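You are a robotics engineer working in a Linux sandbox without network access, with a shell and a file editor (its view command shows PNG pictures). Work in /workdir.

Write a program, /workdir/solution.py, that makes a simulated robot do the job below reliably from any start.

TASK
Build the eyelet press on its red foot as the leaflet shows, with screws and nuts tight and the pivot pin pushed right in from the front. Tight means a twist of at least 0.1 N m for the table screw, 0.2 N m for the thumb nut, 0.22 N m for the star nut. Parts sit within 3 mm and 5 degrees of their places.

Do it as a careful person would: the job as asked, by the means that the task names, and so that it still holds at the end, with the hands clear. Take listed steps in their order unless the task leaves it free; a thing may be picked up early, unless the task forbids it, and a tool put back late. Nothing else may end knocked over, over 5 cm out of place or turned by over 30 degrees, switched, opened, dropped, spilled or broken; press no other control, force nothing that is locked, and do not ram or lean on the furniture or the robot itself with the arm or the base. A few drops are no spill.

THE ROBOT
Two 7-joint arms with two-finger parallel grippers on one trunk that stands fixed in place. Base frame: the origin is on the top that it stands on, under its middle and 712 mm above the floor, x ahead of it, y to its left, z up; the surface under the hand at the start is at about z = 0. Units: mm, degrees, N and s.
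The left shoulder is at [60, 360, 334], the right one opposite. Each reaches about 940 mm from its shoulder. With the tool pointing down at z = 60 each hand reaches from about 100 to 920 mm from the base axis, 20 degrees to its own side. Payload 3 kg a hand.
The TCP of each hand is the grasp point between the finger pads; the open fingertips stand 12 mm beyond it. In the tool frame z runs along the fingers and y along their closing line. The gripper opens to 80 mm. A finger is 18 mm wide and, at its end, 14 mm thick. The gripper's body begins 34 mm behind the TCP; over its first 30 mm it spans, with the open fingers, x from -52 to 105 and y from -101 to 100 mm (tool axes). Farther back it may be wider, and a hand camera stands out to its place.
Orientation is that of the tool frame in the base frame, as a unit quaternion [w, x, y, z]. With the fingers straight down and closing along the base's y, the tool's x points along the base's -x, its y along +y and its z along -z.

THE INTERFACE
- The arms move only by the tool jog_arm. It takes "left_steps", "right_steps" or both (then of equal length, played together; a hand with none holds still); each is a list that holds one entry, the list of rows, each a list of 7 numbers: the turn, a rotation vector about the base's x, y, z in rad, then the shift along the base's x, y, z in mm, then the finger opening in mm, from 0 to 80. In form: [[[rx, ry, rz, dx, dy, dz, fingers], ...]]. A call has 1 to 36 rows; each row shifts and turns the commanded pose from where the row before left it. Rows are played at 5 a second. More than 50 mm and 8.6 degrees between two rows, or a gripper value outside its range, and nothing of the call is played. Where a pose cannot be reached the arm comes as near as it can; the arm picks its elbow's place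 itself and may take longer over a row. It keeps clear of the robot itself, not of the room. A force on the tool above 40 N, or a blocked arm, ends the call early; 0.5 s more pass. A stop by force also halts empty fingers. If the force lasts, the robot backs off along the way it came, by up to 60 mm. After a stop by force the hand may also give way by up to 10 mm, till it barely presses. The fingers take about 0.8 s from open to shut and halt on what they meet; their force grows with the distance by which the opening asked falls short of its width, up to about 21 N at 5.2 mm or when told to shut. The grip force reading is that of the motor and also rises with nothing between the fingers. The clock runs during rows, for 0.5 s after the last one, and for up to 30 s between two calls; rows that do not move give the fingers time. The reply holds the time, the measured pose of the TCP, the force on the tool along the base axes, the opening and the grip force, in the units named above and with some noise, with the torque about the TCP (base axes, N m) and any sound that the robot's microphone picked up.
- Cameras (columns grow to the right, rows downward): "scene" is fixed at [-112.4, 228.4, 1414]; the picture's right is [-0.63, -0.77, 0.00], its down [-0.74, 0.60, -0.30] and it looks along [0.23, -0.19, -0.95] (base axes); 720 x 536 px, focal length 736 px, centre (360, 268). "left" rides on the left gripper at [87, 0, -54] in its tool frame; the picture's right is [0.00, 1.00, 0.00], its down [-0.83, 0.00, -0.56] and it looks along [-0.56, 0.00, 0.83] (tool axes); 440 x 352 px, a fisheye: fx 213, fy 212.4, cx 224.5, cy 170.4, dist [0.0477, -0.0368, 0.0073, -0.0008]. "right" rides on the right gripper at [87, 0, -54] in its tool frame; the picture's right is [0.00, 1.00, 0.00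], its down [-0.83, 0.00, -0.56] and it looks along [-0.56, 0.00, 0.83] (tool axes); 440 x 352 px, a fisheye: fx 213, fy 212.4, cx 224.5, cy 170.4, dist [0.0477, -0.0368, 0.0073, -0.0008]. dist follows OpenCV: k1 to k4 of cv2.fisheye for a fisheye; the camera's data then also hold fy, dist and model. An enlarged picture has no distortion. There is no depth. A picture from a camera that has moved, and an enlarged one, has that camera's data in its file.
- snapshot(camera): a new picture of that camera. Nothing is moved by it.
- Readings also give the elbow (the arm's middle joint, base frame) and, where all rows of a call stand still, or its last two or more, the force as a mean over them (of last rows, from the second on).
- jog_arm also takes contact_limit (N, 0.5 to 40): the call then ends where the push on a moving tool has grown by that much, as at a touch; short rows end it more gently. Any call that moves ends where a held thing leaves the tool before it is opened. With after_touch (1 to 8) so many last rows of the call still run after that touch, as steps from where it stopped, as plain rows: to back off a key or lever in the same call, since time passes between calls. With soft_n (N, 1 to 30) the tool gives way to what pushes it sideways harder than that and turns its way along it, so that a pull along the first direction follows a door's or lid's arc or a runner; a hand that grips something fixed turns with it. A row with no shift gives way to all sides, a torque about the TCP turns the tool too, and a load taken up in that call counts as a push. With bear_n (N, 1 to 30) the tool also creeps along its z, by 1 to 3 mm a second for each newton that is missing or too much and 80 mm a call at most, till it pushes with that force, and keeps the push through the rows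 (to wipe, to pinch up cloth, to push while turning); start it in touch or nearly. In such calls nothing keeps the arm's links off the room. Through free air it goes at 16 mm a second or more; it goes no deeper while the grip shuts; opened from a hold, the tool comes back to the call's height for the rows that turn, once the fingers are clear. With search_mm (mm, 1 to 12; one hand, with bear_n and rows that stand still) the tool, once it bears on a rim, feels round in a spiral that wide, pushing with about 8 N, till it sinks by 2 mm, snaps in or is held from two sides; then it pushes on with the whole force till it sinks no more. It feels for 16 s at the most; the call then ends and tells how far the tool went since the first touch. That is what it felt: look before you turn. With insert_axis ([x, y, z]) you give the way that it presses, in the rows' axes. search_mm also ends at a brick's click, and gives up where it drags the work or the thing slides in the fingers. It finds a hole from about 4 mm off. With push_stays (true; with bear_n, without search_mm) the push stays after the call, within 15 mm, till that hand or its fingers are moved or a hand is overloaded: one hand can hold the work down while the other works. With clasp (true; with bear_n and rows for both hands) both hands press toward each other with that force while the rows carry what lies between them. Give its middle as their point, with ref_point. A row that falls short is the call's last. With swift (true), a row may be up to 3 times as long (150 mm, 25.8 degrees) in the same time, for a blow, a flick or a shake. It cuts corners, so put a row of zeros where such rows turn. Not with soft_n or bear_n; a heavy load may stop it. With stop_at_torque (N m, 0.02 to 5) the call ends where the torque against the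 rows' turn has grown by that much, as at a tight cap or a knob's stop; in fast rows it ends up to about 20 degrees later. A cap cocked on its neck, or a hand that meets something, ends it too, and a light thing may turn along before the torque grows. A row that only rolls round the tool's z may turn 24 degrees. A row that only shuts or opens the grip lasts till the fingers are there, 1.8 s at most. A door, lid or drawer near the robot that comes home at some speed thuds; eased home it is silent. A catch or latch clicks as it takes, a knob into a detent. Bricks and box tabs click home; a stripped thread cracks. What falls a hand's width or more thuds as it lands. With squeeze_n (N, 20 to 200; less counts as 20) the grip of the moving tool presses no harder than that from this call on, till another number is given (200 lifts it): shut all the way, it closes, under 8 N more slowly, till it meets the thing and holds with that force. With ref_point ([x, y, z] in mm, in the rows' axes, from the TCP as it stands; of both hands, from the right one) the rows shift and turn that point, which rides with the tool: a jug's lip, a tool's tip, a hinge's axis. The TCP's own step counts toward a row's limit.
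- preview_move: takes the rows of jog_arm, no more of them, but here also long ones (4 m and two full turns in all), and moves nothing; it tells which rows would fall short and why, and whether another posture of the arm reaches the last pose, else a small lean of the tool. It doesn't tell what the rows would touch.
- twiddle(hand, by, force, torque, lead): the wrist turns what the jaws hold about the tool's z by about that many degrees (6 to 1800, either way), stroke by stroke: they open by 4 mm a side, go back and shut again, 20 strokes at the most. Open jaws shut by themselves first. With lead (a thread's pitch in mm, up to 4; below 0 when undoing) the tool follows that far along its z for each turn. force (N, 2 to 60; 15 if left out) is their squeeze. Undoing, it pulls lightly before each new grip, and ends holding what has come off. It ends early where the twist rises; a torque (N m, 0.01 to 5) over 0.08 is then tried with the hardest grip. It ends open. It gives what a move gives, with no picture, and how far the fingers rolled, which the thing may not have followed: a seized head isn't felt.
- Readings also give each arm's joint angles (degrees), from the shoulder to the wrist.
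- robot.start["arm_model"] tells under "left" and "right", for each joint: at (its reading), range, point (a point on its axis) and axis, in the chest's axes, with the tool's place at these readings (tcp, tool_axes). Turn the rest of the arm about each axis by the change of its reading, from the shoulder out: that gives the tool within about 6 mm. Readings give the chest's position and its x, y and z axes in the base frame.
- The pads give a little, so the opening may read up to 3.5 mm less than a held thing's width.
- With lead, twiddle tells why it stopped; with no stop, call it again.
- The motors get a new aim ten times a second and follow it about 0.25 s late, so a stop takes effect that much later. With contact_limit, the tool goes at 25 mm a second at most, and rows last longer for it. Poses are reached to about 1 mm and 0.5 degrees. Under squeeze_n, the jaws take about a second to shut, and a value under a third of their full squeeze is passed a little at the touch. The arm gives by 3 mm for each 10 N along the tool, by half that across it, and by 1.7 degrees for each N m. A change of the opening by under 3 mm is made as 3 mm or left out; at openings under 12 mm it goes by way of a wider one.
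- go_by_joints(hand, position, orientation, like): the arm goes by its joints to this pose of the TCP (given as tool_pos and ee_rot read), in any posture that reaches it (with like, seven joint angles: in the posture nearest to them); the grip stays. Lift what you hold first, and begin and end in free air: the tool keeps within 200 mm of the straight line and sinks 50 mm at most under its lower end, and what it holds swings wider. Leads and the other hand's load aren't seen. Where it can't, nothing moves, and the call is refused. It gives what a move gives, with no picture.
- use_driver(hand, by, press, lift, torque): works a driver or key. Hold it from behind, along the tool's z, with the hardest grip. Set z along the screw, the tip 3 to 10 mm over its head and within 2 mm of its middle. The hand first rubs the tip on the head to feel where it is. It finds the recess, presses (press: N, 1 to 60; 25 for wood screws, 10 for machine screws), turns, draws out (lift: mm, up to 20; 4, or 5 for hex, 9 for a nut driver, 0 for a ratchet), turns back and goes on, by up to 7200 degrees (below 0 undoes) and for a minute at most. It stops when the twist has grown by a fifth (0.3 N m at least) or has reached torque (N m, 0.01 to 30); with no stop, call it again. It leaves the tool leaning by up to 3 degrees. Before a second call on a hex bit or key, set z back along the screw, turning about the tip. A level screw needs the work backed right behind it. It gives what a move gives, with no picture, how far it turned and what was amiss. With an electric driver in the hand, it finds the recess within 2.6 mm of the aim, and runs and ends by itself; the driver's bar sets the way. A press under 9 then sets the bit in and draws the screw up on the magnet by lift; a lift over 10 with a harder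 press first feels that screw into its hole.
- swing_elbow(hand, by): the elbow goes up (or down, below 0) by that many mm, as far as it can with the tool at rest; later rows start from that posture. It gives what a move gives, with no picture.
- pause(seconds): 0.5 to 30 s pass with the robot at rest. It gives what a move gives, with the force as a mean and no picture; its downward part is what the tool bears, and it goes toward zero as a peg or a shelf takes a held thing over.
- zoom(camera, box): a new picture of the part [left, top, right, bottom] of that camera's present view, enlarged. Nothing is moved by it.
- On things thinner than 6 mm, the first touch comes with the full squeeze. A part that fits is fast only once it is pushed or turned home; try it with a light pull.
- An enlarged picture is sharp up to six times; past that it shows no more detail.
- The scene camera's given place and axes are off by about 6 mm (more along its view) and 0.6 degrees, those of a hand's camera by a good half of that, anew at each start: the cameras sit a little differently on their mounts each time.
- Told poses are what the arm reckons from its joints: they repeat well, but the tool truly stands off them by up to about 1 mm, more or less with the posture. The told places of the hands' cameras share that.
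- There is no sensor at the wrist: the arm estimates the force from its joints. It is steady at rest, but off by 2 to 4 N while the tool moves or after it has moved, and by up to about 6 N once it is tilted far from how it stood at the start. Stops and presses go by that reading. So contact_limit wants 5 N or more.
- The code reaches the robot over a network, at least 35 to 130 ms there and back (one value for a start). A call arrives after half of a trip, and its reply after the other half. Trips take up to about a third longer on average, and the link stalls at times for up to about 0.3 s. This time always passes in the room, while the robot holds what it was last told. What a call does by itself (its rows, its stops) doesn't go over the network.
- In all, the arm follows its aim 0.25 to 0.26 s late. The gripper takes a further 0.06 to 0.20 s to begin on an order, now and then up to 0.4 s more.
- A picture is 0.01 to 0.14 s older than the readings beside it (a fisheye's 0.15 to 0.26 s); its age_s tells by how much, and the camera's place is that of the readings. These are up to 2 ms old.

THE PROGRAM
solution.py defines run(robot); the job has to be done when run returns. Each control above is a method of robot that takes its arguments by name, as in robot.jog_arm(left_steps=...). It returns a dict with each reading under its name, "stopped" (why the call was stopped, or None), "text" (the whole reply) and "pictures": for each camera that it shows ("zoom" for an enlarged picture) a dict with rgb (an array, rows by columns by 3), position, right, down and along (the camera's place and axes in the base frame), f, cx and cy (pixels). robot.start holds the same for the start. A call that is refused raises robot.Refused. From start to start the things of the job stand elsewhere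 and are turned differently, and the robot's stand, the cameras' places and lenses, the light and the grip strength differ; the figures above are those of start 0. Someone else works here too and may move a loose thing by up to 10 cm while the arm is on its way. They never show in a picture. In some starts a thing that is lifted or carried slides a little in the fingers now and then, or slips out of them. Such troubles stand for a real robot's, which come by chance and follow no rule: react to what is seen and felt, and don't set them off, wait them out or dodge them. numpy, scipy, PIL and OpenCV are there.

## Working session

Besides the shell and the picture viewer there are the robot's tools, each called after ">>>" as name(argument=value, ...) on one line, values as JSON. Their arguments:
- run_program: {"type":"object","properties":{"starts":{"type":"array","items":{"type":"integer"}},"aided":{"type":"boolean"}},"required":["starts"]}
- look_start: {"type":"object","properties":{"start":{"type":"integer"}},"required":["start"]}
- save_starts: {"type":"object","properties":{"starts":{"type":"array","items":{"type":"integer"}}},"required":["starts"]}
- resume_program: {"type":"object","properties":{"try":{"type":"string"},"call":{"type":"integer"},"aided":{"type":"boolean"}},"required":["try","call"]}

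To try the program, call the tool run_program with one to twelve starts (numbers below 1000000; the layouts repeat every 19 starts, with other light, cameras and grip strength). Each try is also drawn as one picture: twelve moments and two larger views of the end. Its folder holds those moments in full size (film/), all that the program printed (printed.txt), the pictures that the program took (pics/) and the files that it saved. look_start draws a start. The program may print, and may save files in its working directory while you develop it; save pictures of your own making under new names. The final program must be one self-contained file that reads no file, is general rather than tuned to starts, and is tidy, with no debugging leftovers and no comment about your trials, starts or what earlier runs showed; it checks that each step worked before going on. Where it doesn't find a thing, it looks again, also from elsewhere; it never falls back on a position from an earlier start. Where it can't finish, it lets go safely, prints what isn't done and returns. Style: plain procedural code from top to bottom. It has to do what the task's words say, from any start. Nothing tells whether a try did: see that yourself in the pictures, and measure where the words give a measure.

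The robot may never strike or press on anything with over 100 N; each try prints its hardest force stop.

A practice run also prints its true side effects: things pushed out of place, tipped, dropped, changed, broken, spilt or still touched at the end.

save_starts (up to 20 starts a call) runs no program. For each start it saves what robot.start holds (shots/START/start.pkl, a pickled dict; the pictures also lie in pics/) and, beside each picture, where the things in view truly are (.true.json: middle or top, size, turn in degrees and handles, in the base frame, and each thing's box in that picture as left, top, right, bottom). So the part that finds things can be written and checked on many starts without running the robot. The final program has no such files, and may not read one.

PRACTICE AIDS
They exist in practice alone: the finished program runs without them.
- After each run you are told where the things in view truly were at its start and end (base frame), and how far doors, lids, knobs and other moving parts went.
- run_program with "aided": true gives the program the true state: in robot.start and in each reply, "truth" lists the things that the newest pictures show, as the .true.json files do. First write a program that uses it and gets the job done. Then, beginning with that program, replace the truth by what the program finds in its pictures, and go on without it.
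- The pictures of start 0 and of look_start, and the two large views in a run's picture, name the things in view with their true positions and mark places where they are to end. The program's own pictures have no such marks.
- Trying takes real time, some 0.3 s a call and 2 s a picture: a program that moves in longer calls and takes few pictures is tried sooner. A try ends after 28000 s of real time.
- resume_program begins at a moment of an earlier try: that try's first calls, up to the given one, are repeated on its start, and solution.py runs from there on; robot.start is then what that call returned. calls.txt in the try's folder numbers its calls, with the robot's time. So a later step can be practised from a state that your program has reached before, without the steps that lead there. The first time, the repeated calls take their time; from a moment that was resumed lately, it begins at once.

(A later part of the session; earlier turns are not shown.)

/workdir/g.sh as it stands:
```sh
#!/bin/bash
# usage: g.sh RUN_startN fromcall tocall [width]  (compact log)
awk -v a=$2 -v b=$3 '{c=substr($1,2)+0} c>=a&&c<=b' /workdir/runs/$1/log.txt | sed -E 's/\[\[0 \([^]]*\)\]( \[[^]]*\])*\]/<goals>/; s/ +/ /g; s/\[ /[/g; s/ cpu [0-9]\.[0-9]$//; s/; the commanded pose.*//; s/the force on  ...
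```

>>> run_program(starts=[145,132,133,134,136,137,138])

```text
start 145: the program ran to its end; ended at 2754 s after 1724 calls; force stops 1, the hardest at 40 N; side effects: none; picture: runs/073_start145/film.png
truly, at the start (base frame, mm): press table middle [274.0, 81.0, 4.0], turned -4.0 degrees; eyelet anvil middle [302.0, -508.0, 17.0], turned 62.0 degrees; edge guide middle [281.0, 237.0, 9.0], turned -80.0 degrees; spacer tube middle [81.0, 209.0, 30.0], turned -149.0 degrees; press arm middle [379.0, 93.0, 39.0], turned 102.0 degrees; clamp collar middle [163.0, 113.0, 4.0], turned 30.0 degrees; return spring middle [260.0, 355.0, 13.0], turned 70.0 degrees; press ram middle [396.0, -417.0, 52.0], turned -90.0 degrees; press lever middle [449.0, -453.0, 11.0], turned -88.0 degrees; pivot pin middle [300.0, -414.0, 20.0], turned -90.0 degrees; table screw middle [396.0, -272.0, 19.0], turned -90.0 degrees; table screw middle [396.0, -315.0, 19.0], turned -90.0 degrees; thumb nut middle [201.0, -249.0, 8.0], turned 68.0 degrees; star nut middle [177.0, -354.0, 8.0], turned -103.0 degrees; desk fan plug middle [685.0, 130.0, 160.0], turned -90.0 degrees; desk fan vanes middle [414.0, 344.0, 265.0], turned to 0.0 degrees (shut 0.0, open 180.0)
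truly, at the end (base frame, mm): press table middle [334.0, -35.0, 24.0], turned 90.0 degrees; eyelet anvil middle [334.0, -35.0, 25.0], turned -163.0 degrees; edge guide middle [334.0, -95.0, 29.0], turned -89.0 degrees; spacer tube middle [334.0, -152.0, 50.0], turned -90.0 degrees; press arm middle [334.0, -94.0, 119.0], turned -90.0 degrees; clamp collar middle [334.0, -153.0, 106.0], turned -17.0 degrees; return spring middle [334.0, -35.0, 115.0], turned -167.0 degrees; press ram middle [334.0, -36.0, 94.0], turned -145.0 degrees; press lever middle [334.0, -26.0, 145.0], turned -89.0 degrees; pivot pin middle [334.0, -85.0, 145.0], turned -89.0 degrees; table screw middle [334.0, -7.0, 21.0], turned -54.0 degrees; table screw middle [334.0, -63.0, 21.0], turned -71.0 degrees; thumb nut middle [334.0, -98.0, 38.0], turned 4.0 degrees; star nut middle [334.0, -152.0, 118.0], turned 157.0 degrees; desk fan vanes middle [414.0, 344.0, 265.0], turned to 0.0 degrees (shut 0.0, open 180.0)
truly, parts that move: desk fan vanes turns from 0 (shut) to 180 (open) degrees: 0 at the start, 0 to 0 on the way, 0 at the end; desk fan speed dial turns from 0 (shut) to 120 (open) degrees: 0 at the start, 0 to 0 on the way, 0 at the end
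screw1: the left arm was stopped on its way
screw1: the screw1 did not stay where it was put
thumb nut: tightened with 0.51 N m
star nut: tightened with 0.55 N m
END []

start 132: the program ran to its end; ended at 2557 s after 1533 calls; force stops 0; side effects: none; picture: runs/073_start132/film.png
truly, at the start (base frame, mm): press table middle [123.0, 90.0, 4.0], turned -28.0 degrees; eyelet anvil middle [94.0, -173.0, 17.0], turned 41.0 degrees; edge guide middle [182.0, 252.0, 9.0], turned 27.0 degrees; spacer tube middle [252.0, 105.0, 30.0], turned -178.0 degrees; press arm middle [421.0, 109.0, 39.0], turned -89.0 degrees; clamp collar middle [322.0, 93.0, 4.0], turned -78.0 degrees; return spring middle [241.0, 317.0, 13.0], turned 133.0 degrees; press ram middle [422.0, -452.0, 52.0], turned -85.0 degrees; press lever middle [426.0, -146.0, 11.0], turned -111.0 degrees; pivot pin middle [327.0, -459.0, 20.0], turned -85.0 degrees; table screw middle [409.0, -308.0, 19.0], turned -85.0 degrees; table screw middle [413.0, -351.0, 19.0], turned -85.0 degrees; thumb nut middle [244.0, -234.0, 8.0], turned 81.0 degrees; star nut middle [159.0, -238.0, 8.0], turned 105.0 degrees; desk fan plug middle [685.0, 130.0, 160.0], turned -90.0 degrees; desk fan vanes middle [414.0, 344.0, 265.0], turned to 0.0 degrees (shut 0.0, open 180.0)
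truly, at the end (base frame, mm): press table middle [334.0, -35.0, 24.0], turned 90.0 degrees; eyelet anvil middle [334.0, -35.0, 25.0], turned 85.0 degrees; edge guide middle [334.0, -94.0, 29.0], turned -90.0 degrees; spacer tube middle [334.0, -152.0, 50.0], turned 90.0 degrees; press arm middle [334.0, -94.0, 119.0], turned -90.0 degrees; clamp collar middle [334.0, -153.0, 106.0], turned -157.0 degrees; return spring middle [334.0, -35.0, 115.0], turned -108.0 degrees; press ram middle [335.0, -36.0, 94.0], turned -17.0 degrees; press lever middle [334.0, -26.0, 145.0], turned -89.0 degrees; pivot pin middle [334.0, -86.0, 145.0], turned -90.0 degrees; table screw middle [334.0, -7.0, 21.0], turned -132.0 degrees; table screw middle [334.0, -63.0, 21.0], turned 121.0 degrees; thumb nut middle [334.0, -98.0, 38.0], turned -163.0 degrees; star nut middle [334.0, -152.0, 118.0], turned -124.0 degrees; desk fan vanes middle [414.0, 344.0, 265.0], turned to 0.0 degrees (shut 0.0, open 180.0)
truly, parts that move: desk fan vanes turns from 0 (shut) to 180 (open) degrees: 0 at the start, 0 to 0 on the way, 0 at the end; desk fan speed dial turns from 0 (shut) to 120 (open) degrees: 0 at the start, 0 to 0 on the way, 0 at the end
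thumb nut: tightened with 0.35 N m
star nut: tightened with 0.55 N m
END []

start 133: the program ran to its end; ended at 4702 s after 3127 calls; force stops 1, the hardest at 40 N; side effects: ep pin is still touched; picture: runs/073_start133/film.png
truly, at the start (base frame, mm): press table middle [210.0, 265.0, 4.0], turned 10.0 degrees; eyelet anvil middle [362.0, -200.0, 17.0], turned 131.0 degrees; edge guide middle [218.0, 109.0, 9.0], turned 87.0 degrees; spacer tube middle [340.0, 147.0, 30.0], turned 178.0 degrees; press arm middle [91.0, 177.0, 39.0], turned 126.0 degrees; clamp collar middle [397.0, 121.0, 4.0], turned -113.0 degrees; return spring middle [450.0, 142.0, 13.0], turned 111.0 degrees; press ram middle [413.0, -403.0, 52.0], turned -84.0 degrees; press lever middle [306.0, -518.0, 11.0], turned 23.0 degrees; pivot pin middle [317.0, -410.0, 20.0], turned -84.0 degrees; table screw middle [399.0, -259.0, 19.0], turned -84.0 degrees; table screw middle [403.0, -301.0, 19.0], turned -84.0 degrees; thumb nut middle [187.0, -267.0, 8.0], turned -87.0 degrees; star nut middle [186.0, -352.0, 8.0], turned -65.0 degrees; desk fan plug middle [685.0, 130.0, 160.0], turned -90.0 degrees; leaflet middle [571.0, -148.0, 133.0], turned -94.0 degrees
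truly, at the end (base frame, mm): press table middle [334.0, -35.0, 24.0], turned 90.0 degrees; edge guide middle [335.0, -94.0, 29.0], turned -90.0 degrees; spacer tube middle [334.0, -152.0, 50.0], turned 0.0 degrees; press arm middle [334.0, -94.0, 119.0], turned -90.0 degrees; clamp collar middle [334.0, -153.0, 106.0], turned 172.0 degrees; return spring middle [334.0, -36.0, 115.0], turned -100.0 degrees; press lever middle [335.0, -25.0, 145.0], turned -91.0 degrees; pivot pin middle [362.0, -364.0, 146.0], turned -84.0 degrees; thumb nut middle [334.0, -98.0, 38.0], turned 127.0 degrees; star nut middle [334.0, -152.0, 118.0], turned 63.0 degrees; parts holder middle [354.0, -336.0, 18.0], turned -85.0 degrees; cross screwdriver middle [194.0, -129.0, 15.0], turned -97.0 degrees; leaflet middle [571.0, -148.0, 133.0], turned -94.0 degrees
truly, parts that move: desk fan vanes turns from 0 (shut) to 180 (open) degrees: 0 at the start, -0.1 to 0 on the way, -0.1 at the end; desk fan speed dial turns from 0 (shut) to 120 (open) degrees: 0 at the start, 0 to 0 on the way, 0 at the end
thumb nut: tightened with 0.37 N m
spring: the left hand was stopped: stopped in row 34 (left hand): the force on the tool changed by as much as was asked; the commanded pose now lies on the row's line, as far along as the tool got
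star nut: tightened with 0.47 N m
lever: the lever is not where it was
lever: no way to take the lever
lever: no way to take the lever
lever: no way to take the lever
lever: no way to take the lever
lever: the lever is not where it was
lever: the lever is not where it was
lever: the lever is not to be found
FAILED ^^^^^^^^^^^^^^^^^^^^^^^^^
  File "solution.py", line 2525, in ask
    if state['reading'].get('clock', 0) > globals().get('CLOCK_CAP', 4700): raise SystemError('time cap')
                                                                            ^^^^^^^^^^^^^^^^^^^^^^^^^^^^^
SystemError: time cap

start 134: the program ran to its end; ended at 2327 s after 1760 calls; force stops 0; side effects: none; picture: runs/073_start134/film.png
truly, at the start (base frame, mm): press table middle [182.0, 279.0, 4.0], turned 168.0 degrees; eyelet anvil middle [299.0, -261.0, 25.0], turned -23.0 degrees; edge guide middle [135.0, 164.0, 9.0], turned 122.0 degrees; spacer tube middle [544.0, 240.0, 30.0], turned -148.0 degrees; press arm middle [370.0, 187.0, 39.0], turned -69.0 degrees; clamp collar middle [261.0, 365.0, 4.0], turned 90.0 degrees; return spring middle [281.0, 177.0, 13.0], turned -3.0 degrees; press ram middle [396.0, -317.0, 52.0], turned -90.0 degrees; press lever middle [522.0, -330.0, 11.0], turned -156.0 degrees; pivot pin middle [300.0, -314.0, 20.0], turned -90.0 degrees; table screw middle [396.0, -172.0, 19.0], turned -90.0 degrees; table screw middle [396.0, -215.0, 19.0], turned -90.0 degrees; thumb nut middle [156.0, -116.0, 8.0], turned -33.0 degrees; star nut middle [218.0, -268.0, 8.0], turned -53.0 degrees; desk fan vanes middle [414.0, 444.0, 265.0], turned to 0.0 degrees (shut 0.0, open 180.0); leaflet middle [541.0, -18.0, 133.0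], turned -92.0 degrees
truly, at the end (base frame, mm): press table middle [334.0, 66.0, 24.0], turned -90.0 degrees; eyelet anvil middle [334.0, 65.0, 25.0], turned -51.0 degrees; edge guide middle [334.0, 6.0, 29.0], turned -90.0 degrees; spacer tube middle [544.0, 240.0, 30.0], turned -148.0 degrees; press arm middle [370.0, 187.0, 39.0], turned -69.0 degrees; clamp collar middle [261.0, 365.0, 4.0], turned 90.0 degrees; return spring middle [281.0, 177.0, 13.0], turned -3.0 degrees; press ram middle [396.0, -317.0, 52.0], turned -90.0 degrees; press lever middle [522.0, -330.0, 11.0], turned -156.0 degrees; pivot pin middle [300.0, -314.0, 20.0], turned -90.0 degrees; table screw middle [334.0, 93.0, 21.0], turned 97.0 degrees; table screw middle [334.0, 37.0, 21.0], turned -39.0 degrees; thumb nut middle [334.0, 2.0, 38.0], turned -22.0 degrees; star nut middle [218.0, -268.0, 8.0], turned -53.0 degrees; desk fan vanes middle [414.0, 444.0, 265.0], turned to 0.0 degrees (shut 0.0, open 180.0)
truly, parts that move: desk fan vanes turns from 0 (shut) to 180 (open) degrees: 0 at the start, 0 to 0 on the way, 0 at the end; desk fan speed dial turns from 0 (shut) to 120 (open) degrees: 0 at the start, 0 to 0 on the way, 0 at the end
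thumb nut: tightened with 0.55 N m
tube: no way to take the tube
tube: no way to take the tube
tube: no way to take the tube
tube: no way to take the tube
tube: no way to take the tube
tube: no way to take the tube
tube: no way to take the tube
tube: no way to take the tube
tube: no way to take the tube
not done: mount tube
not done: clear ground arm
not done: mount arm
not done: mount spring
not done: mount collar
not done: mount ram
not done: mount star
not done: run down star
not done: mount lever
not done: mount pin
not done: straighten lever
END [13, 14, 15, 16, 17, 18, 19, 20, 21, 22, 23]

start 136: the program ran to its end; ended at 2596 s after 1606 calls; force stops 0; side effects: none; picture: runs/073_start136/film.png
truly, at the start (base frame, mm): press table middle [217.0, 315.0, 4.0], turned 147.0 degrees; eyelet anvil middle [328.0, -356.0, 25.0], turned 76.0 degrees; edge guide middle [293.0, 124.0, 9.0], turned 8.0 degrees; spacer tube middle [304.0, 203.0, 30.0], turned 13.0 degrees; press arm middle [416.0, 160.0, 39.0], turned -96.0 degrees; clamp collar middle [352.0, 128.0, 4.0], turned -33.0 degrees; return spring middle [167.0, 212.0, 13.0], turned -138.0 degrees; press ram middle [413.0, -399.0, 52.0], turned -81.0 degrees; press lever middle [422.0, -111.0, 11.0], turned -101.0 degrees; pivot pin middle [318.0, -412.0, 20.0], turned -81.0 degrees; table screw middle [389.0, -256.0, 19.0], turned -81.0 degrees; table screw middle [396.0, -299.0, 19.0], turned -81.0 degrees; thumb nut middle [161.0, -224.0, 8.0], turned -70.0 degrees; star nut middle [170.0, -286.0, 8.0], turned -115.0 degrees; desk fan vanes middle [414.0, 394.0, 265.0], turned to 0.0 degrees (shut 0.0, open 180.0); leaflet middle [570.0, -133.0, 133.0], turned -92.0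 degrees
truly, at the end (base frame, mm): press table middle [334.0, 15.0, 24.0], turned -90.0 degrees; eyelet anvil middle [334.0, 15.0, 25.0], turned 151.0 degrees; edge guide middle [334.0, -44.0, 29.0], turned -90.0 degrees; spacer tube middle [334.0, -102.0, 50.0], turned 90.0 degrees; press arm middle [334.0, -44.0, 119.0], turned -91.0 degrees; clamp collar middle [334.0, -103.0, 106.0], turned -97.0 degrees; return spring middle [335.0, 15.0, 115.0], turned -37.0 degrees; press ram middle [335.0, 14.0, 94.0], turned -121.0 degrees; press lever middle [335.0, 24.0, 145.0], turned -90.0 degrees; pivot pin middle [334.0, -35.0, 145.0], turned -90.0 degrees; table screw middle [334.0, 43.0, 21.0], turned 168.0 degrees; table screw middle [334.0, -13.0, 21.0], turned -151.0 degrees; thumb nut middle [334.0, -48.0, 38.0], turned -174.0 degrees; star nut middle [334.0, -102.0, 118.0], turned 94.0 degrees; desk fan vanes middle [414.0, 394.0, 265.0], turned to 0.0 degrees (shut 0.0, open 180.0)
truly, parts that move: desk fan vanes turns from 0 (shut) to 180 (open) degrees: 0 at the start, 0 to 0 on the way, 0 at the end; desk fan speed dial turns from 0 (shut) to 120 (open) degrees: 0 at the start, 0 to 0 on the way, 0 at the end
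table: the table is not where it was
thumb nut: tightened with 0.31 N m
star nut: tightened with 0.55 N m
END []

start 137: the program ran to its end; ended at 2313 s after 1458 calls; force stops 0; side effects: none; picture: runs/073_start137/film.png
truly, at the start (base frame, mm): press table middle [275.0, 195.0, 4.0], turned -60.0 degrees; eyelet anvil middle [207.0, -313.0, 17.0], turned 180.0 degrees; edge guide middle [178.0, 241.0, 9.0], turned 79.0 degrees; spacer tube middle [84.0, 202.0, 30.0], turned -122.0 degrees; press arm middle [410.0, 182.0, 39.0], turned -88.0 degrees; clamp collar middle [233.0, 330.0, 4.0], turned 92.0 degrees; return spring middle [265.0, 425.0, 13.0], turned -92.0 degrees; press ram middle [388.0, -269.0, 52.0], turned -89.0 degrees; press lever middle [403.0, -412.0, 11.0], turned 173.0 degrees; pivot pin middle [292.0, -268.0, 20.0], turned -89.0 degrees; table screw middle [387.0, -124.0, 19.0], turned -89.0 degrees; table screw middle [387.0, -167.0, 19.0], turned -89.0 degrees; thumb nut middle [166.0, -115.0, 8.0], turned -59.0 degrees; star nut middle [160.0, -180.0, 8.0], turned -79.0 degrees; desk fan vanes middle [414.0, 443.0, 265.0], turned to 0.0 degrees (shut 0.0, open 180.0); leaflet middle [573.0, -43.0, 133.0], turned -88.0 degrees
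truly, at the end (base frame, mm): press table middle [335.0, 65.0, 24.0], turned -90.0 degrees; eyelet anvil middle [334.0, 64.0, 25.0], turned 179.0 degrees; edge guide middle [334.0, 6.0, 29.0], turned -90.0 degrees; spacer tube middle [334.0, -52.0, 50.0], turned 0.0 degrees; press arm middle [334.0, 6.0, 119.0], turned -90.0 degrees; clamp collar middle [334.0, -53.0, 106.0], turned 90.0 degrees; return spring middle [335.0, 64.0, 115.0], turned 13.0 degrees; press ram middle [335.0, 64.0, 94.0], turned -105.0 degrees; press lever middle [335.0, 74.0, 145.0], turned -90.0 degrees; pivot pin middle [334.0, 14.0, 145.0], turned -90.0 degrees; table screw middle [334.0, 93.0, 21.0], turned -155.0 degrees; table screw middle [334.0, 37.0, 21.0], turned 16.0 degrees; thumb nut middle [334.0, 2.0, 38.0], turned -74.0 degrees; star nut middle [334.0, -52.0, 118.0], turned -26.0 degrees; desk fan vanes middle [414.0, 443.0, 265.0], turned to 0.0 degrees (shut 0.0, open 180.0)
truly, parts that move: desk fan vanes turns from 0 (shut) to 180 (open) degrees: 0 at the start, 0 to 0 on the way, 0 at the end; desk fan speed dial turns from 0 (shut) to 120 (open) degrees: 0 at the start, 0 to 0 on the way, 0 at the end
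screw2: the hand met something while lining up
thumb nut: tightened with 0.55 N m
star nut: tightened with 0.55 N m
END []

start 138: the program ran to its end; ended at 2513 s after 1602 calls; force stops 0; side effects: none; picture: runs/073_start138/film.png
truly, at the start (base frame, mm): press table middle [133.0, 80.0, 4.0], turned -38.0 degrees; eyelet anvil middle [163.0, -253.0, 17.0], turned 130.0 degrees; edge guide middle [264.0, 71.0, 9.0], turned -4.0 degrees; spacer tube middle [360.0, 115.0, 30.0], turned -166.0 degrees; press arm middle [281.0, 250.0, 39.0], turned -88.0 degrees; clamp collar middle [160.0, 268.0, 4.0], turned -99.0 degrees; return spring middle [217.0, 253.0, 13.0], turned 66.0 degrees; press ram middle [408.0, -413.0, 52.0], turned -93.0 degrees; press lever middle [406.0, -141.0, 11.0], turned 92.0 degrees; pivot pin middle [312.0, -405.0, 20.0], turned -93.0 degrees; table screw middle [416.0, -269.0, 19.0], turned -93.0 degrees; table screw middle [414.0, -312.0, 19.0], turned -93.0 degrees; thumb nut middle [228.0, -227.0, 8.0], turned 34.0 degrees; star nut middle [224.0, -362.0, 8.0], turned -82.0 degrees; desk fan plug middle [685.0, 130.0, 160.0], turned -90.0 degrees; desk fan vanes middle [414.0, 344.0, 265.0], turned to 0.0 degrees (shut 0.0, open 180.0)
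truly, at the end (base frame, mm): press table middle [334.0, -35.0, 24.0], turned 90.0 degrees; eyelet anvil middle [334.0, -35.0, 25.0], turned 25.0 degrees; edge guide middle [334.0, -94.0, 29.0], turned -90.0 degrees; spacer tube middle [334.0, -152.0, 50.0], turned -1.0 degrees; press arm middle [334.0, -94.0, 119.0], turned -90.0 degrees; return spring middle [334.0, -36.0, 115.0], turned 66.0 degrees; press ram middle [335.0, -35.0, 94.0], turned -30.0 degrees; press lever middle [335.0, -26.0, 145.0], turned -90.0 degrees; pivot pin middle [334.0, -85.0, 145.0], turned -90.0 degrees; table screw middle [334.0, -7.0, 21.0], turned 45.0 degrees; table screw middle [334.0, -63.0, 21.0], turned 125.0 degrees; thumb nut middle [334.0, -98.0, 38.0], turned -74.0 degrees; star nut middle [334.0, -152.0, 118.0], turned -118.0 degrees; desk fan vanes middle [414.0, 344.0, 265.0], turned to 0.0 degrees (shut 0.0, open 180.0)
truly, parts that move: desk fan vanes turns from 0 (shut) to 180 (open) degrees: 0 at the start, 0 to 0 on the way, 0 at the end; desk fan speed dial turns from 0 (shut) to 120 (open) degrees: 0 at the start, 0 to 0 on the way, 0 at the end
table: the table is not where it was
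thumb nut: tightened with 0.33 N m
star nut: tightened with 0.51 N m
END []
```

```bash
cd /workdir; grep -n -E "TROUBLE|REFUSED|leant" runs/073_start*/log.txt | cut -c1-220; ./g.sh 073_start134 880 1100 200 | head -40
```

```text
runs/073_start133/log.txt:469:[1079 1760s] TROUBLE mount spring the left hand was stopped: stopped in row 34 (left hand): the force on the tool changed by as much as was asked; the commanded pose now lies on the row's li
runs/073_start133/log.txt:634:[1499 2407s] TROUBLE mount lever the lever is not where it was
runs/073_start133/log.txt:672:[1658 2585s] TROUBLE mount lever no way to take the lever
runs/073_start133/log.txt:715:[1868 2888s] TROUBLE mount lever no way to take the lever
runs/073_start133/log.txt:763:[2071 3185s] TROUBLE mount lever no way to take the lever
runs/073_start133/log.txt:814:[2285 3506s] TROUBLE mount lever no way to take the lever
runs/073_start133/log.txt:854:[2499 3836s] TROUBLE mount lever the lever is not where it was
runs/073_start133/log.txt:889:[2710 4136s] TROUBLE mount lever the lever is not where it was
runs/073_start133/log.txt:916:[2907 4383s] TROUBLE mount lever the lever is not to be found
runs/073_start134/log.txt:401:[959 1488s] TROUBLE mount tube no way to take the tube
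runs/073_start134/log.txt:431:[1056 1564s] TROUBLE mount tube no way to take the tube
runs/073_start134/log.txt:461:[1153 1658s] TROUBLE mount tube no way to take the tube
runs/073_start134/log.txt:491:[1252 1758s] TROUBLE mount tube no way to take the tube
runs/073_start134/log.txt:521:[1347 1857s] TROUBLE mount tube no way to take the tube
runs/073_start134/log.txt:551:[1444 1953s] TROUBLE mount tube no way to take the tube
runs/073_start134/log.txt:588:[1565 2095s] TROUBLE mount tube no way to take the tube
runs/073_start134/log.txt:618:[1661 2196s] TROUBLE mount tube no way to take the tube
runs/073_start134/log.txt:648:[1758 2291s] TROUBLE mount tube no way to take the tube
runs/073_start136/log.txt:44:[146 143s] TROUBLE mount table the table is not where it was
runs/073_start137/log.txt:104:[268 346s] TROUBLE run_down screw2 the hand met something while lining up
runs/073_start138/log.txt:44:[141 132s] TROUBLE mount table the table is not where it was
runs/073_start145/log.txt:67:[185 216s] TROUBLE mount screw1 the left arm was stopped on its way
runs/073_start145/log.txt:106:[320 383s] TROUBLE mount screw1 the screw1 did not stay where it was put
[881 1358s] stroke 70 -0.01
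[882 1359s] height 1.5 0.8
[885 1365s] stroke 70 0.06
[887 1366s] fit thumb [214] hold d [-0.05 0.09 -0.27] [0 0 0.] score 0.60 sight 1.00
[887 1366s] height 1.3 0.3
[890 1370s] stroke 70 -0.02
[891 1372s] height 1.1 0.1
[894 1380s] stroke 55 -0.20
[895 1381s] height 1.0 -0.0
[898 1389s] stroke 50 -0.02
[899 1390s] height 0.8 -0.1
[902 1396s] stroke 45 -0.03
[904 1398s] fit thumb [215] hold d [0. 0.01 -0.33] [0 0 0.] score 0.54 sight 0.83
[904 1398s] height 0.7 -0.3
[907 1403s] stroke 40 0.00
[908 1405s] height 0.6 -0.4
[911 1413s] stroke 65 0.05
[912 1414s] height 0.4 -0.6
[916 1423s] stroke 60 0.02
[917 1424s] height 0.3 -0.8
[920 1431s] stroke 55 0.09
[922 1432s] fit thumb [216] hold d [0.1 -0.02 -1. ] [0 0 0.] score 0.56 sight 0.83
[922 1432s] height 0.1 -1.0
[926 1441s] stroke 49 0.47
[928 1442s] fit thumb [217] hold d [0 0.01 -0.9 ] [0 0 0.] score 0.59 sight 0.84
[928 1442s] height 0 -0.9
[932 1451s] stroke 44 0.21
[934 1452s] fit thumb [218] hold d [0.04 0.04 -1.15] [0 0 0.] score 0.60 sight 0.84
[934 1452s] height -0.2 -1.1
[937 1460s] stroke 41 0.11
[939 1461s] fit thumb [219] hold d [-0.05 0.08 -0.75] [0 0 0.] score 0.57 sight 0.84
[939 1461s] height -0.3 -0.7
[941 1465s] > jog_arm stopped in row 7 (right hand): the torque grew by the amount asked
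[942 1466s] stroke 19 0.55
[944 1467s] fit thumb [220] hold d [-0.07 0.11 -1.14] [0 0 0] score 0.27 sight 0.84
[944 1467s] height -0.3 -1.1
[947 1472s] > jog_arm stopped in row 8 (right hand): the torque grew by the amount asked
[948 1474s] stroke 21 0.55
[950 1475s] fit thumb [221] hold d [0.11 -0.09 -0.97] [0 0 0.] score 0.58 sight 0.84
[950 1475s] height -0.4 -1.0
```

```bash
cd /workdir && grep -E "lever|RESULT|MARK (mount|run_down)" runs/073_start133/log.txt | grep -v "plan_move.*None" | sed -E 's/\[\[0 \([^]]*\)\]( \[[^]]*\])*\]/<goals>/; s/<function [^>]*>//g; s/ +/ /g' | cut -c1-200 | head -150
```

```text
[134 92s] found lever (358.5 -490.9 20.4 | 23.5 -2.1 -1.0) 0.53 0.31 0.27 0.26
[166 180s] MARK mount table
[210 250s] MARK mount screw1
[251 312s] MARK mount screw2
[354 481s] MARK run_down screw2
[413 613s] MARK run_down screw1
[632 944s] MARK mount anvil
[671 1029s] MARK mount guide
[736 1201s] MARK mount thumb
[1005 1596s] MARK run_down thumb
[1039 1659s] MARK mount tube
[1070 1737s] MARK mount arm
[1167 1802s] fit lever [273, 303, 316, 330] d [-0.33 -0.55 0. ] [-0. -0. -0.08] score 0.49 sight 3.67
[1208 1871s] MARK mount spring
[1244 1933s] MARK mount collar
[1289 2008s] MARK mount ram
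[1355 2155s] MARK mount star
[1491 2380s] MARK run_down star
[1491 2380s] plan_move lever <dict> <goals> [(0.0 0.0 0.0 | 0.0 0.0 0.0)] 31.00 36 -> <right tilt 0 cost 14 21 wait -45 at (325.2 -505.3 25.1 | -156.5 2.1 1.0) top [ 325. -765. 154.]> cpu 14.0
[1499 2407s] fit lever [399] d [ 0.7 -3.11 -0.01] [-0. 0. -0.97] score 0.19 sight 0.93
[1499 2407s] take lever <right tilt 0 cost 14 21 wait -45 at (325.2 -505.3 25.1 | -156.5 2.1 1.0) top [ 325. -765. 154.]> RAISED Trouble('the lever is not where it was')
[1499 2407s] TROUBLE mount lever the lever is not where it was
[1589 2441s] MARK search lever
[1589 2441s] found lever (360.1 -494.7 14.7 | 23.4 -1.7 -0.4) 0.61 0.38 0.38 0.35 0.35 0.33 0.31 0.28 0.26 0.24
[1599 2474s] found lever (360.5 -495.0 11.7 | 23.1 -2.4 -0.3) 0.66 0.34 0.27 0.26 0.23 0.22
[1599 2474s] EXAMINE lever [ 305.57 -519.38 14.45] views 475 477 0.45 (360.5 -494.9 14.1 | 23.1 -2.4 -0.3) 0.34 (360.3 -495.2 14.6 | 23.0 -1.7 -0.4)
[1611 2494s] found lever (439.3 -371.4 10.0 | -84.2 -0.3 -1.0) 0.21 0.17 0.16 0.16 0.13 0.13
[1611 2494s] EXAMINE lever [ 478.15 -355.31 12. ] views 478 480 0.21 (439.7 -371.2 12.1 | -82.5 -0.3 -1.0) 0.16 (442.0 -383.6 12.2 | -82.0 -1.1 -0.6)
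[1621 2512s] found lever (368.3 -104.4 25.3 | -91.3 1.8 90.2) 0.31 0.23 0.15
[1621 2512s] found lever (352.6 -111.1 34.6 | -92.6 1.8 89.9) 0.35 0.35 0.35 0.31 0.30 0.23
[1621 2512s] found lever (359.0 -121.2 112.3 | -89.2 -1.2 -0.3) 0.20 0.19 0.18 0.17 0.15 0.13
[1621 2512s] EXAMINE lever [334.27 -26.69 145. ] views 481 483 0.32 (368.1 -113.0 34.7 | -91.5 1.6 90.2) 0.32 (355.0 -124.1 41.3 | -89.2 -2.0 -0.3)
[1638 2552s] EXAMINE lever [127.5 239.57 12. ] views 484 486 0.00 (186.6 239.0 12.0 | -0.8 0.0 -0.0)
[1658 2585s] found lever (279.0 -24.5 4.3 | 88.9 1.1 90.0) 0.26 0.26 0.22 0.22 0.22 0.20
[1658 2585s] found lever (287.2 -164.2 114.1 | -90.2 0.0 -0.3) 0.15 0.12 0.10 0.09 0.01 0.01
[1658 2585s] found lever (269.3 -161.6 30.3 | -91.8 -1.7 0.8) 0.22 0.20 0.19 0.18 0.18 0.17
[1658 2585s] found lever (269.2 -161.6 30.5 | -91.8 -1.6 0.7) 0.21 0.21 0.20 0.17 0.16 0.14
[1658 2585s] found lever (266.7 -172.7 37.7 | -91.7 -1.1 0.1) 0.20 0.15 0.13 0.13 0.12 0.11
[1658 2585s] EXAMINE lever [ 282.54 -102.27 7.53] views 487 489 0.24 (276.3 -165.7 6.8 | -90.6 1.5 90.1) 0.22 (282.5 -161.8 6.5 | -88.7 2.6 89.4)
[1658 2585s] RESULT lever ('(368.1 -113.0 34.7 | -91.5 1.6 90.2)', array([368.11, -54.04, 37.54]))
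[1658 2585s] plan_push lever <dict> 55 -> None cpu 35.7
[1658 2585s] push_aside lever 55 -> False cpu 35.7
[1658 2585s] make_room lever <goals> 55 .any_plan_for at 0x7f90e9f47240> -> False cpu 0.0
[1658 2585s] plan_push lever <dict> 100 -> None cpu 35.5
[1658 2585s] push_aside lever 100 -> False cpu 35.5
[1658 2585s] make_room lever <goals> 100 .any_plan_for at 0x7f90e8f6a5c0> -> False cpu 0.0
[1658 2585s] TROUBLE mount lever no way to take the lever
[1748 2648s] MARK search lever
[1748 2648s] found lever (359.9 -494.3 15.8 | 23.6 -2.0 -0.5) 0.61 0.35 0.32 0.31 0.30 0.30 0.29 0.29 0.28 0.22
[1761 2682s] found lever (440.8 -371.6 13.6 | -84.2 -2.1 0.8) 0.20 0.19 0.16 0.15 0.10 0.06
[1761 2682s] EXAMINE lever [ 478.17 -355.36 12. ] views 565 567 0.19 (440.8 -371.5 13.5 | -84.2 -2.1 0.8) 0.17 (442.9 -384.4 14.1 | -83.8 -2.3 1.0)
[1775 2708s] found lever (184.1 -166.5 12.7 | -107.6 -1.3 0.1) 0.27 0.25 0.22 0.20 0.20 0.18
[1775 2708s] EXAMINE lever [222.56 -86.9 10.22] views 568 570 0.25 (225.0 -40.9 6.3 | 72.6 1.9 90.2) 0.17 (234.3 -28.8 12.3 | 78.9 -1.3 1.3)
[1792 2740s] found lever (374.5 -20.7 11.7 | 97.6 -1.3 0.0) 0.12
[1792 2740s] found lever (370.7 -114.4 21.8 | -92.1 2.0 89.6) 0.24 0.10
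[1792 2740s] found lever (359.2 -151.8 33.3 | -87.5 2.3 90.1) 0.18 0.12 0.08 0.08 0.08 0.03
[1792 2740s] found lever (372.5 -113.5 108.4 | -90.9 3.6 90.1) 0.13 0.10 0.06 0.04 0.02 0.01
[1792 2740s] EXAMINE lever [368.11 -54.04 37.54] views 571 573 0.19 (356.3 -151.1 34.4 | -91.3 2.3 90.1) 0.12 (369.0 -114.7 25.4 | -93.1 2.0 89.6)
[1805 2772s] found lever (360.3 -494.6 11.6 | 23.3 -2.3 -0.0) 0.63 0.35 0.35 0.25 0.21 0.20
[1805 2772s] EXAMINE lever [ 303.99 -515.79 19.86] views 574 576 0.51 (360.6 -494.7 13.9 | 23.2 -2.3 -0.0) 0.34 (358.0 -494.1 7.2 | 24.1 1.2 90.2)
[1816 2789s] found lever (367.9 -112.6 25.6 | -91.3 1.7 90.1) 0.31 0.24 0.21 0.20
[1816 2789s] found lever (352.2 -111.3 35.1 | -92.7 1.8 89.9) 0.38 0.33 0.32 0.31 0.29 0.20
[1816 2789s] found lever (302.5 -128.9 113.9 | -88.5 -1.0 -0.6) 0.20 0.19 0.16 0.15 0.13 0.08
[1816 2789s] EXAMINE lever [334.27 -26.69 145. ] views 577 579 0.36 (352.1 -111.4 34.4 | -92.8 1.8 89.9) 0.30 (307.2 20.8 34.5 | 95.0 1.7 89.9)
[1835 2829s] found lever (644.3 51.9 5.2 | -3.8 1.6 89.1) 0.27 0.25 0.23 0.22 0.20 0.17
[1835 2829s] EXAMINE lever [569.63 55.23 10.08] views 580 582 0.24 (644.0 51.7 6.7 | -4.2 1.6 89.1) 0.21 (504.7 64.9 6.4 | 173.4 1.9 90.4)
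[1853 2864s] EXAMINE lever [127.45 239.22 12. ] views 583 585 0.00 (186.7 238.8 12.0 | -0.6 0.0 -0.0) -0.05 (185.9 238.8 12.4 | -1.1 2.2 1.3)
[1868 2888s] found lever (115.9 71.0 12.4 | 0.5 -0.6 0.9) 0.12 0.12 0.11 0.10 0.08 0.08
[1868 2888s] EXAMINE lever [ 84.36 115.07 12. ] views 586 588 0.12 (72.8 156.4 12.1 | 71.5 -0.8 0.0) 0.11 (128.5 75.3 6.3 | 5.1 2.1 90.1)
[1868 2888s] RESULT lever ('(352.1 -111.4 34.4 | -92.8 1.8 89.9)', array([353.54, -52.55, 37.65]))
[1868 2888s] plan_push lever <dict> 55 -> None cpu 36.3
[1868 2888s] push_aside lever 55 -> False cpu 36.3
[1868 2888s] make_room lever <goals> 55 .any_plan_for at 0x7f90e9f0b4c0> -> False cpu 0.0
[1868 2888s] plan_push lever <dict> 100 -> None cpu 35.6
[1868 2888s] push_aside lever 100 -> False cpu 35.6
[1868 2888s] make_room lever <goals> 100 .any_plan_for at 0x7f90e9f0be20> -> False cpu 0.0
[1868 2888s] TROUBLE mount lever no way to take the lever
[1954 2954s] MARK search lever
[1954 2954s] found lever (359.8 -494.9 14.4 | 23.3 -1.7 -0.4) 0.60 0.40 0.37 0.35 0.34 0.33 0.32 0.30 0.25 0.21
[1967 2986s] found lever (181.5 -166.6 6.2 | -112.4 2.1 90.0) 0.25 0.23 0.17 0.16 0.15 0.15
[1967 2986s] EXAMINE lever [ 187.47 -153.51 11.55] views 659 661 0.24 (181.4 -166.5 6.3 | -113.3 2.1 90.0) 0.19 (193.5 -95.2 12.2 | 88.1 -1.5 0.0)
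[1983 3012s] found lever (445.4 -370.4 8.1 | -79.5 1.4 89.9) 0.24 0.18 0.18 0.16 0.12 0.09
[1983 3012s] EXAMINE lever [ 478.17 -355.36 12. ] views 662 664 0.23 (445.9 -370.8 6.9 | -78.8 1.4 89.9) 0.19 (442.0 -370.9 12.1 | -83.5 -0.6 0.2)
[1998 3037s] found lever (387.7 -127.0 10.6 | -87.0 -1.2 -0.1) 0.19 0.09
[1998 3037s] found lever (361.4 -97.9 114.8 | -99.6 -1.4 -0.1) 0.18 0.16 0.16 0.14 0.01
[1998 3037s] found lever (383.6 -139.1 24.4 | -91.2 1.9 90.1) 0.22 0.20 0.17 0.15
[1998 3037s] found lever (369.0 -97.1 26.1 | -91.1 1.9 89.4) 0.30 0.20 0.14 0.12 0.09
[1998 3037s] found lever (354.7 -114.6 38.7 | -91.8 -1.1 -0.3) 0.31 0.26 0.23 0.20 0.16 0.11
[1998 3037s] EXAMINE lever [353.54 -52.55 37.65] views 665 667 0.33 (352.2 -113.2 28.5 | -93.4 4.4 82.0) 0.29 (369.0 -96.9 26.4 | -91.2 1.9 89.4)
[2010 3069s] found lever (360.3 -494.6 11.2 | 23.3 -2.2 0.0) 0.64 0.36 0.35 0.31 0.29 0.26
[2010 3069s] EXAMINE lever [ 303.99 -515.79 19.86] views 668 670 0.43 (360.7 -494.6 13.9 | 23.2 -2.2 0.0) 0.32 (359.1 -494.9 20.4 | 23.2 -2.1 -1.0)
[2020 3085s] found lever (368.1 -104.4 26.0 | -91.4 1.9 90.2) 0.28 0.21 0.18 0.16 0.13 0.12
[2020 3085s] found lever (352.6 -111.0 35.0 | -92.6 2.0 90.0) 0.36 0.30 0.29 0.22 0.21 0.17
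[2020 3085s] found lever (358.7 -126.9 109.5 | -89.3 -1.0 -0.1) 0.19 0.18 0.16 0.15 0.14 0.13
[2020 3085s] EXAMINE lever [334.27 -26.69 145. ] views 671 673 0.33 (352.5 -111.1 34.4 | -92.6 1.8 89.9) 0.33 (352.5 -111.0 34.3 | -92.6 2.0 90.0)
[2036 3123s] found lever (192.4 -62.7 4.8 | 87.1 2.3 90.0) 0.27 0.20 0.20 0.18 0.18 0.16
[2036 3123s] EXAMINE lever [219.98 -92.35 11.34] views 674 676 0.18 (236.7 -16.9 13.2 | 81.1 -1.9 1.1) 0.17 (196.3 -79.6 6.5 | 83.8 1.7 90.1)
[2054 3158s] EXAMINE lever [127.15 239.86 12. ] views 677 679 0.00 (186.2 238.9 12.0 | -1.4 0.0 0.0)
[2071 3185s] found lever (275.9 -164.2 5.8 | -90.8 2.6 90.3) 0.36 0.31 0.30 0.27 0.25 0.23
[2071 3185s] found lever (276.8 0.9 107.8 | 88.1 2.0 90.2) 0.12 0.11 0.10 0.10 0.07 0.03
[2071 3185s] found lever (267.2 -157.4 26.4 | -91.2 1.2 90.2) 0.26 0.23 0.22 0.19 0.17 0.16
[2071 3185s] found lever (267.8 -157.3 27.8 | -90.7 1.0 90.3) 0.24 0.24 0.22 0.22 0.20 0.19
[2071 3185s] found lever (267.4 -154.6 32.6 | -88.7 2.4 90.2) 0.24 0.21 0.20 0.18 0.17 0.11
[2071 3185s] EXAMINE lever [280.57 -85.6 9.65] views 680 682 0.31 (276.2 -164.1 6.5 | -90.5 2.6 90.3) 0.29 (278.1 -20.8 6.5 | 88.2 2.9 89.8)
[2071 3185s] RESULT lever ('(314.7 -117.9 40.2 | -85.8 -1.3 0.1)', array([308.97, -59.02, 40.2 ]))
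[2071 3185s] plan_push lever <dict> 55 -> None cpu 36.6
[2071 3185s] push_aside lever 55 -> False cpu 36.6
[2071 3185s] make_room lever <goals> 55 .any_plan_for at 0x7f90e8fa5e40> -> False cpu 0.0
[2071 3185s] plan_push lever <dict> 100 -> None cpu 36.7
[2071 3185s] push_aside lever 100 -> False cpu 36.7
[2071 3185s] make_room lever <goals> 100 .any_plan_for at 0x7f90e9f47920> -> False cpu 0.0
[2071 3185s] TROUBLE mount lever no way to take the lever
[2160 3248s] MARK search lever
[2160 3248s] found lever (360.2 -494.6 14.7 | 23.4 -1.8 -0.4) 0.61 0.38 0.35 0.33 0.32 0.31 0.30 0.27 0.26 0.25
[2173 3280s] found lever (440.2 -371.4 9.5 | -82.4 0.3 -0.1) 0.25 0.17 0.16 0.14 0.07 0.06
[2173 3280s] EXAMINE lever [ 478.17 -355.36 12. ] views 758 760 0.22 (440.9 -371.2 12.1 | -82.2 0.3 -0.1) 0.15 (440.8 -416.0 12.6 | -86.4 -1.7 -0.7)
[2186 3303s] found lever (360.4 -495.1 11.9 | 23.0 -2.3 -0.4) 0.66 0.39 0.36 0.30 0.28 0.26
[2186 3303s] EXAMINE lever [ 305.6 -519.35 14.41] views 761 763 0.49 (360.6 -494.9 14.0 | 23.1 -2.3 -0.4) 0.39 (360.7 -495.0 14.6 | 23.0 -1.8 -0.4)
[2201 3330s] found lever (282.5 -13.0 4.8 | 88.7 1.5 90.0) 0.20 0.19 0.18 0.16 0.16 0.13
[2201 3330s] found lever (300.4 -116.6 107.0 | -88.7 2.8 90.4) 0.15 0.11 0.05
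[2201 3330s] found lever (278.5 -1.6 30.1 | 92.0 -0.9 -0.1) 0.23 0.17 0.16 0.14 0.12 0.11
[2201 3330s] found lever (279.5 17.2 23.9 | 91.3 2.9 89.9) 0.18 0.17 0.16 0.14 0.12 0.12
[2201 3330s] found lever (278.6 -4.6 40.5 | 91.8 -1.4 -0.1) 0.18 0.16 0.16 0.14 0.14 0.12
[2201 3330s] EXAMINE lever [308.97 -59.02 40.2 ] views 764 766 0.33 (312.3 -118.4 56.3 | -87.5 -5.6 6.1) 0.32 (315.3 -115.3 36.8 | -86.6 1.4 6.3)
[2219 3374s] found lever (387.1 -150.8 11.6 | -91.0 -1.2 0.1) 0.25 0.19 0.10
[2219 3374s] found lever (356.1 -117.2 114.9 | -103.6 -1.6 -0.0) 0.15 0.13 0.09 0.04 0.01
[2219 3374s] found lever (387.6 -136.7 29.7 | -91.4 -1.1 0.1) 0.22 0.15 0.13 0.12
[2219 3374s] found lever (387.5 -136.5 30.1 | -91.4 -1.0 0.1) 0.21 0.16 0.11 0.04
[2219 3374s] found lever (354.7 -114.8 38.9 | -91.9 -1.3 -0.3) 0.31 0.28 0.26 0.20 0.18 0.14
[2219 3374s] EXAMINE lever [353.54 -52.55 37.65] views 767 769 0.34 (352.3 -113.7 28.3 | -93.2 4.0 81.2) 0.28 (355.0 -114.8 40.2 | -91.8 -1.3 -0.3)
[2232 3404s] found lever (367.3 -112.2 25.4 | -91.8 2.0 90.2) 0.31 0.23 0.19 0.17 0.13
[2232 3404s] found lever (306.2 20.8 34.2 | 95.8 1.9 90.0) 0.31 0.30 0.29 0.28 0.23 0.22
[2232 3404s] found lever (302.8 -129.1 114.6 | -88.5 -1.4 -0.5) 0.20 0.20 0.17 0.17 0.13 0.12
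[2232 3404s] EXAMINE lever [334.27 -26.69 145. ] views 770 772 0.32 (353.5 -111.1 34.4 | -90.1 1.8 89.9) 0.30 (367.4 -112.4 34.7 | -92.0 1.6 90.2)
[2249 3442s] EXAMINE lever [127.22 239.9 12. ] views 773 775 0.00 (186.2 238.4 12.0 | -1.8 0.0 -0.0) -0.05 (186.8 239.0 12.1 | -0.8 1.0 -0.1)
[2270 3475s] found lever (277.2 -165.6 4.5 | -90.3 1.8 90.0) 0.28 0.27 0.25 0.22 0.20 0.15
[2270 3475s] found lever (269.3 -18.2 23.8 | 90.7 1.6 90.0) 0.21 0.19 0.19 0.19 0.17 0.15
[2270 3475s] found lever (267.0 -173.6 29.0 | -91.8 -1.3 0.1) 0.20 0.19 0.18 0.17 0.15 0.15
[2270 3475s] found lever (287.1 -162.4 114.3 | -90.4 -0.3 -0.1) 0.15 0.12 0.12 0.07 0.06 0.00
[2270 3475s] EXAMINE lever [ 281.85 -102.74 7.56] views 776 778 0.24 (277.5 -165.7 6.3 | -89.9 1.8 90.0) 0.23 (281.9 -161.6 6.5 | -89.3 3.0 89.9)
[2285 3506s] found lever (123.9 70.9 11.9 | 0.5 -0.4 1.1) 0.16 0.15 0.12 0.12 0.09 0.07
[2285 3506s] EXAMINE lever [ 86.53 114.35 12. ] views 779 781 0.14 (124.0 71.3 12.2 | 0.7 -0.4 1.1) 0.13 (109.6 70.6 12.3 | 1.0 -1.4 1.1)
[2285 3506s] RESULT lever ('(312.3 -118.4 56.3 | -87.5 -5.6 6.1)', array([308.86, -59.77, 52.17]))
[2285 3506s] plan_push lever <dict> 55 -> None cpu 18.5
[2285 3506s] push_aside lever 55 -> False cpu 18.5
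[2285 3506s] make_room lever <goals> 55 .any_plan_for at 0x7f90e9f465c0> -> False cpu 0.0
[2285 3506s] plan_push lever <dict> 100 -> None cpu 18.2
[2285 3506s] push_aside lever 100 -> False cpu 18.2
[2285 3506s] make_room lever <goals> 100 .any_plan_for at 0x7f90e9f0b6a0> -> False cpu 0.0
[2285 3506s] TROUBLE mount lever no way to take the lever
```

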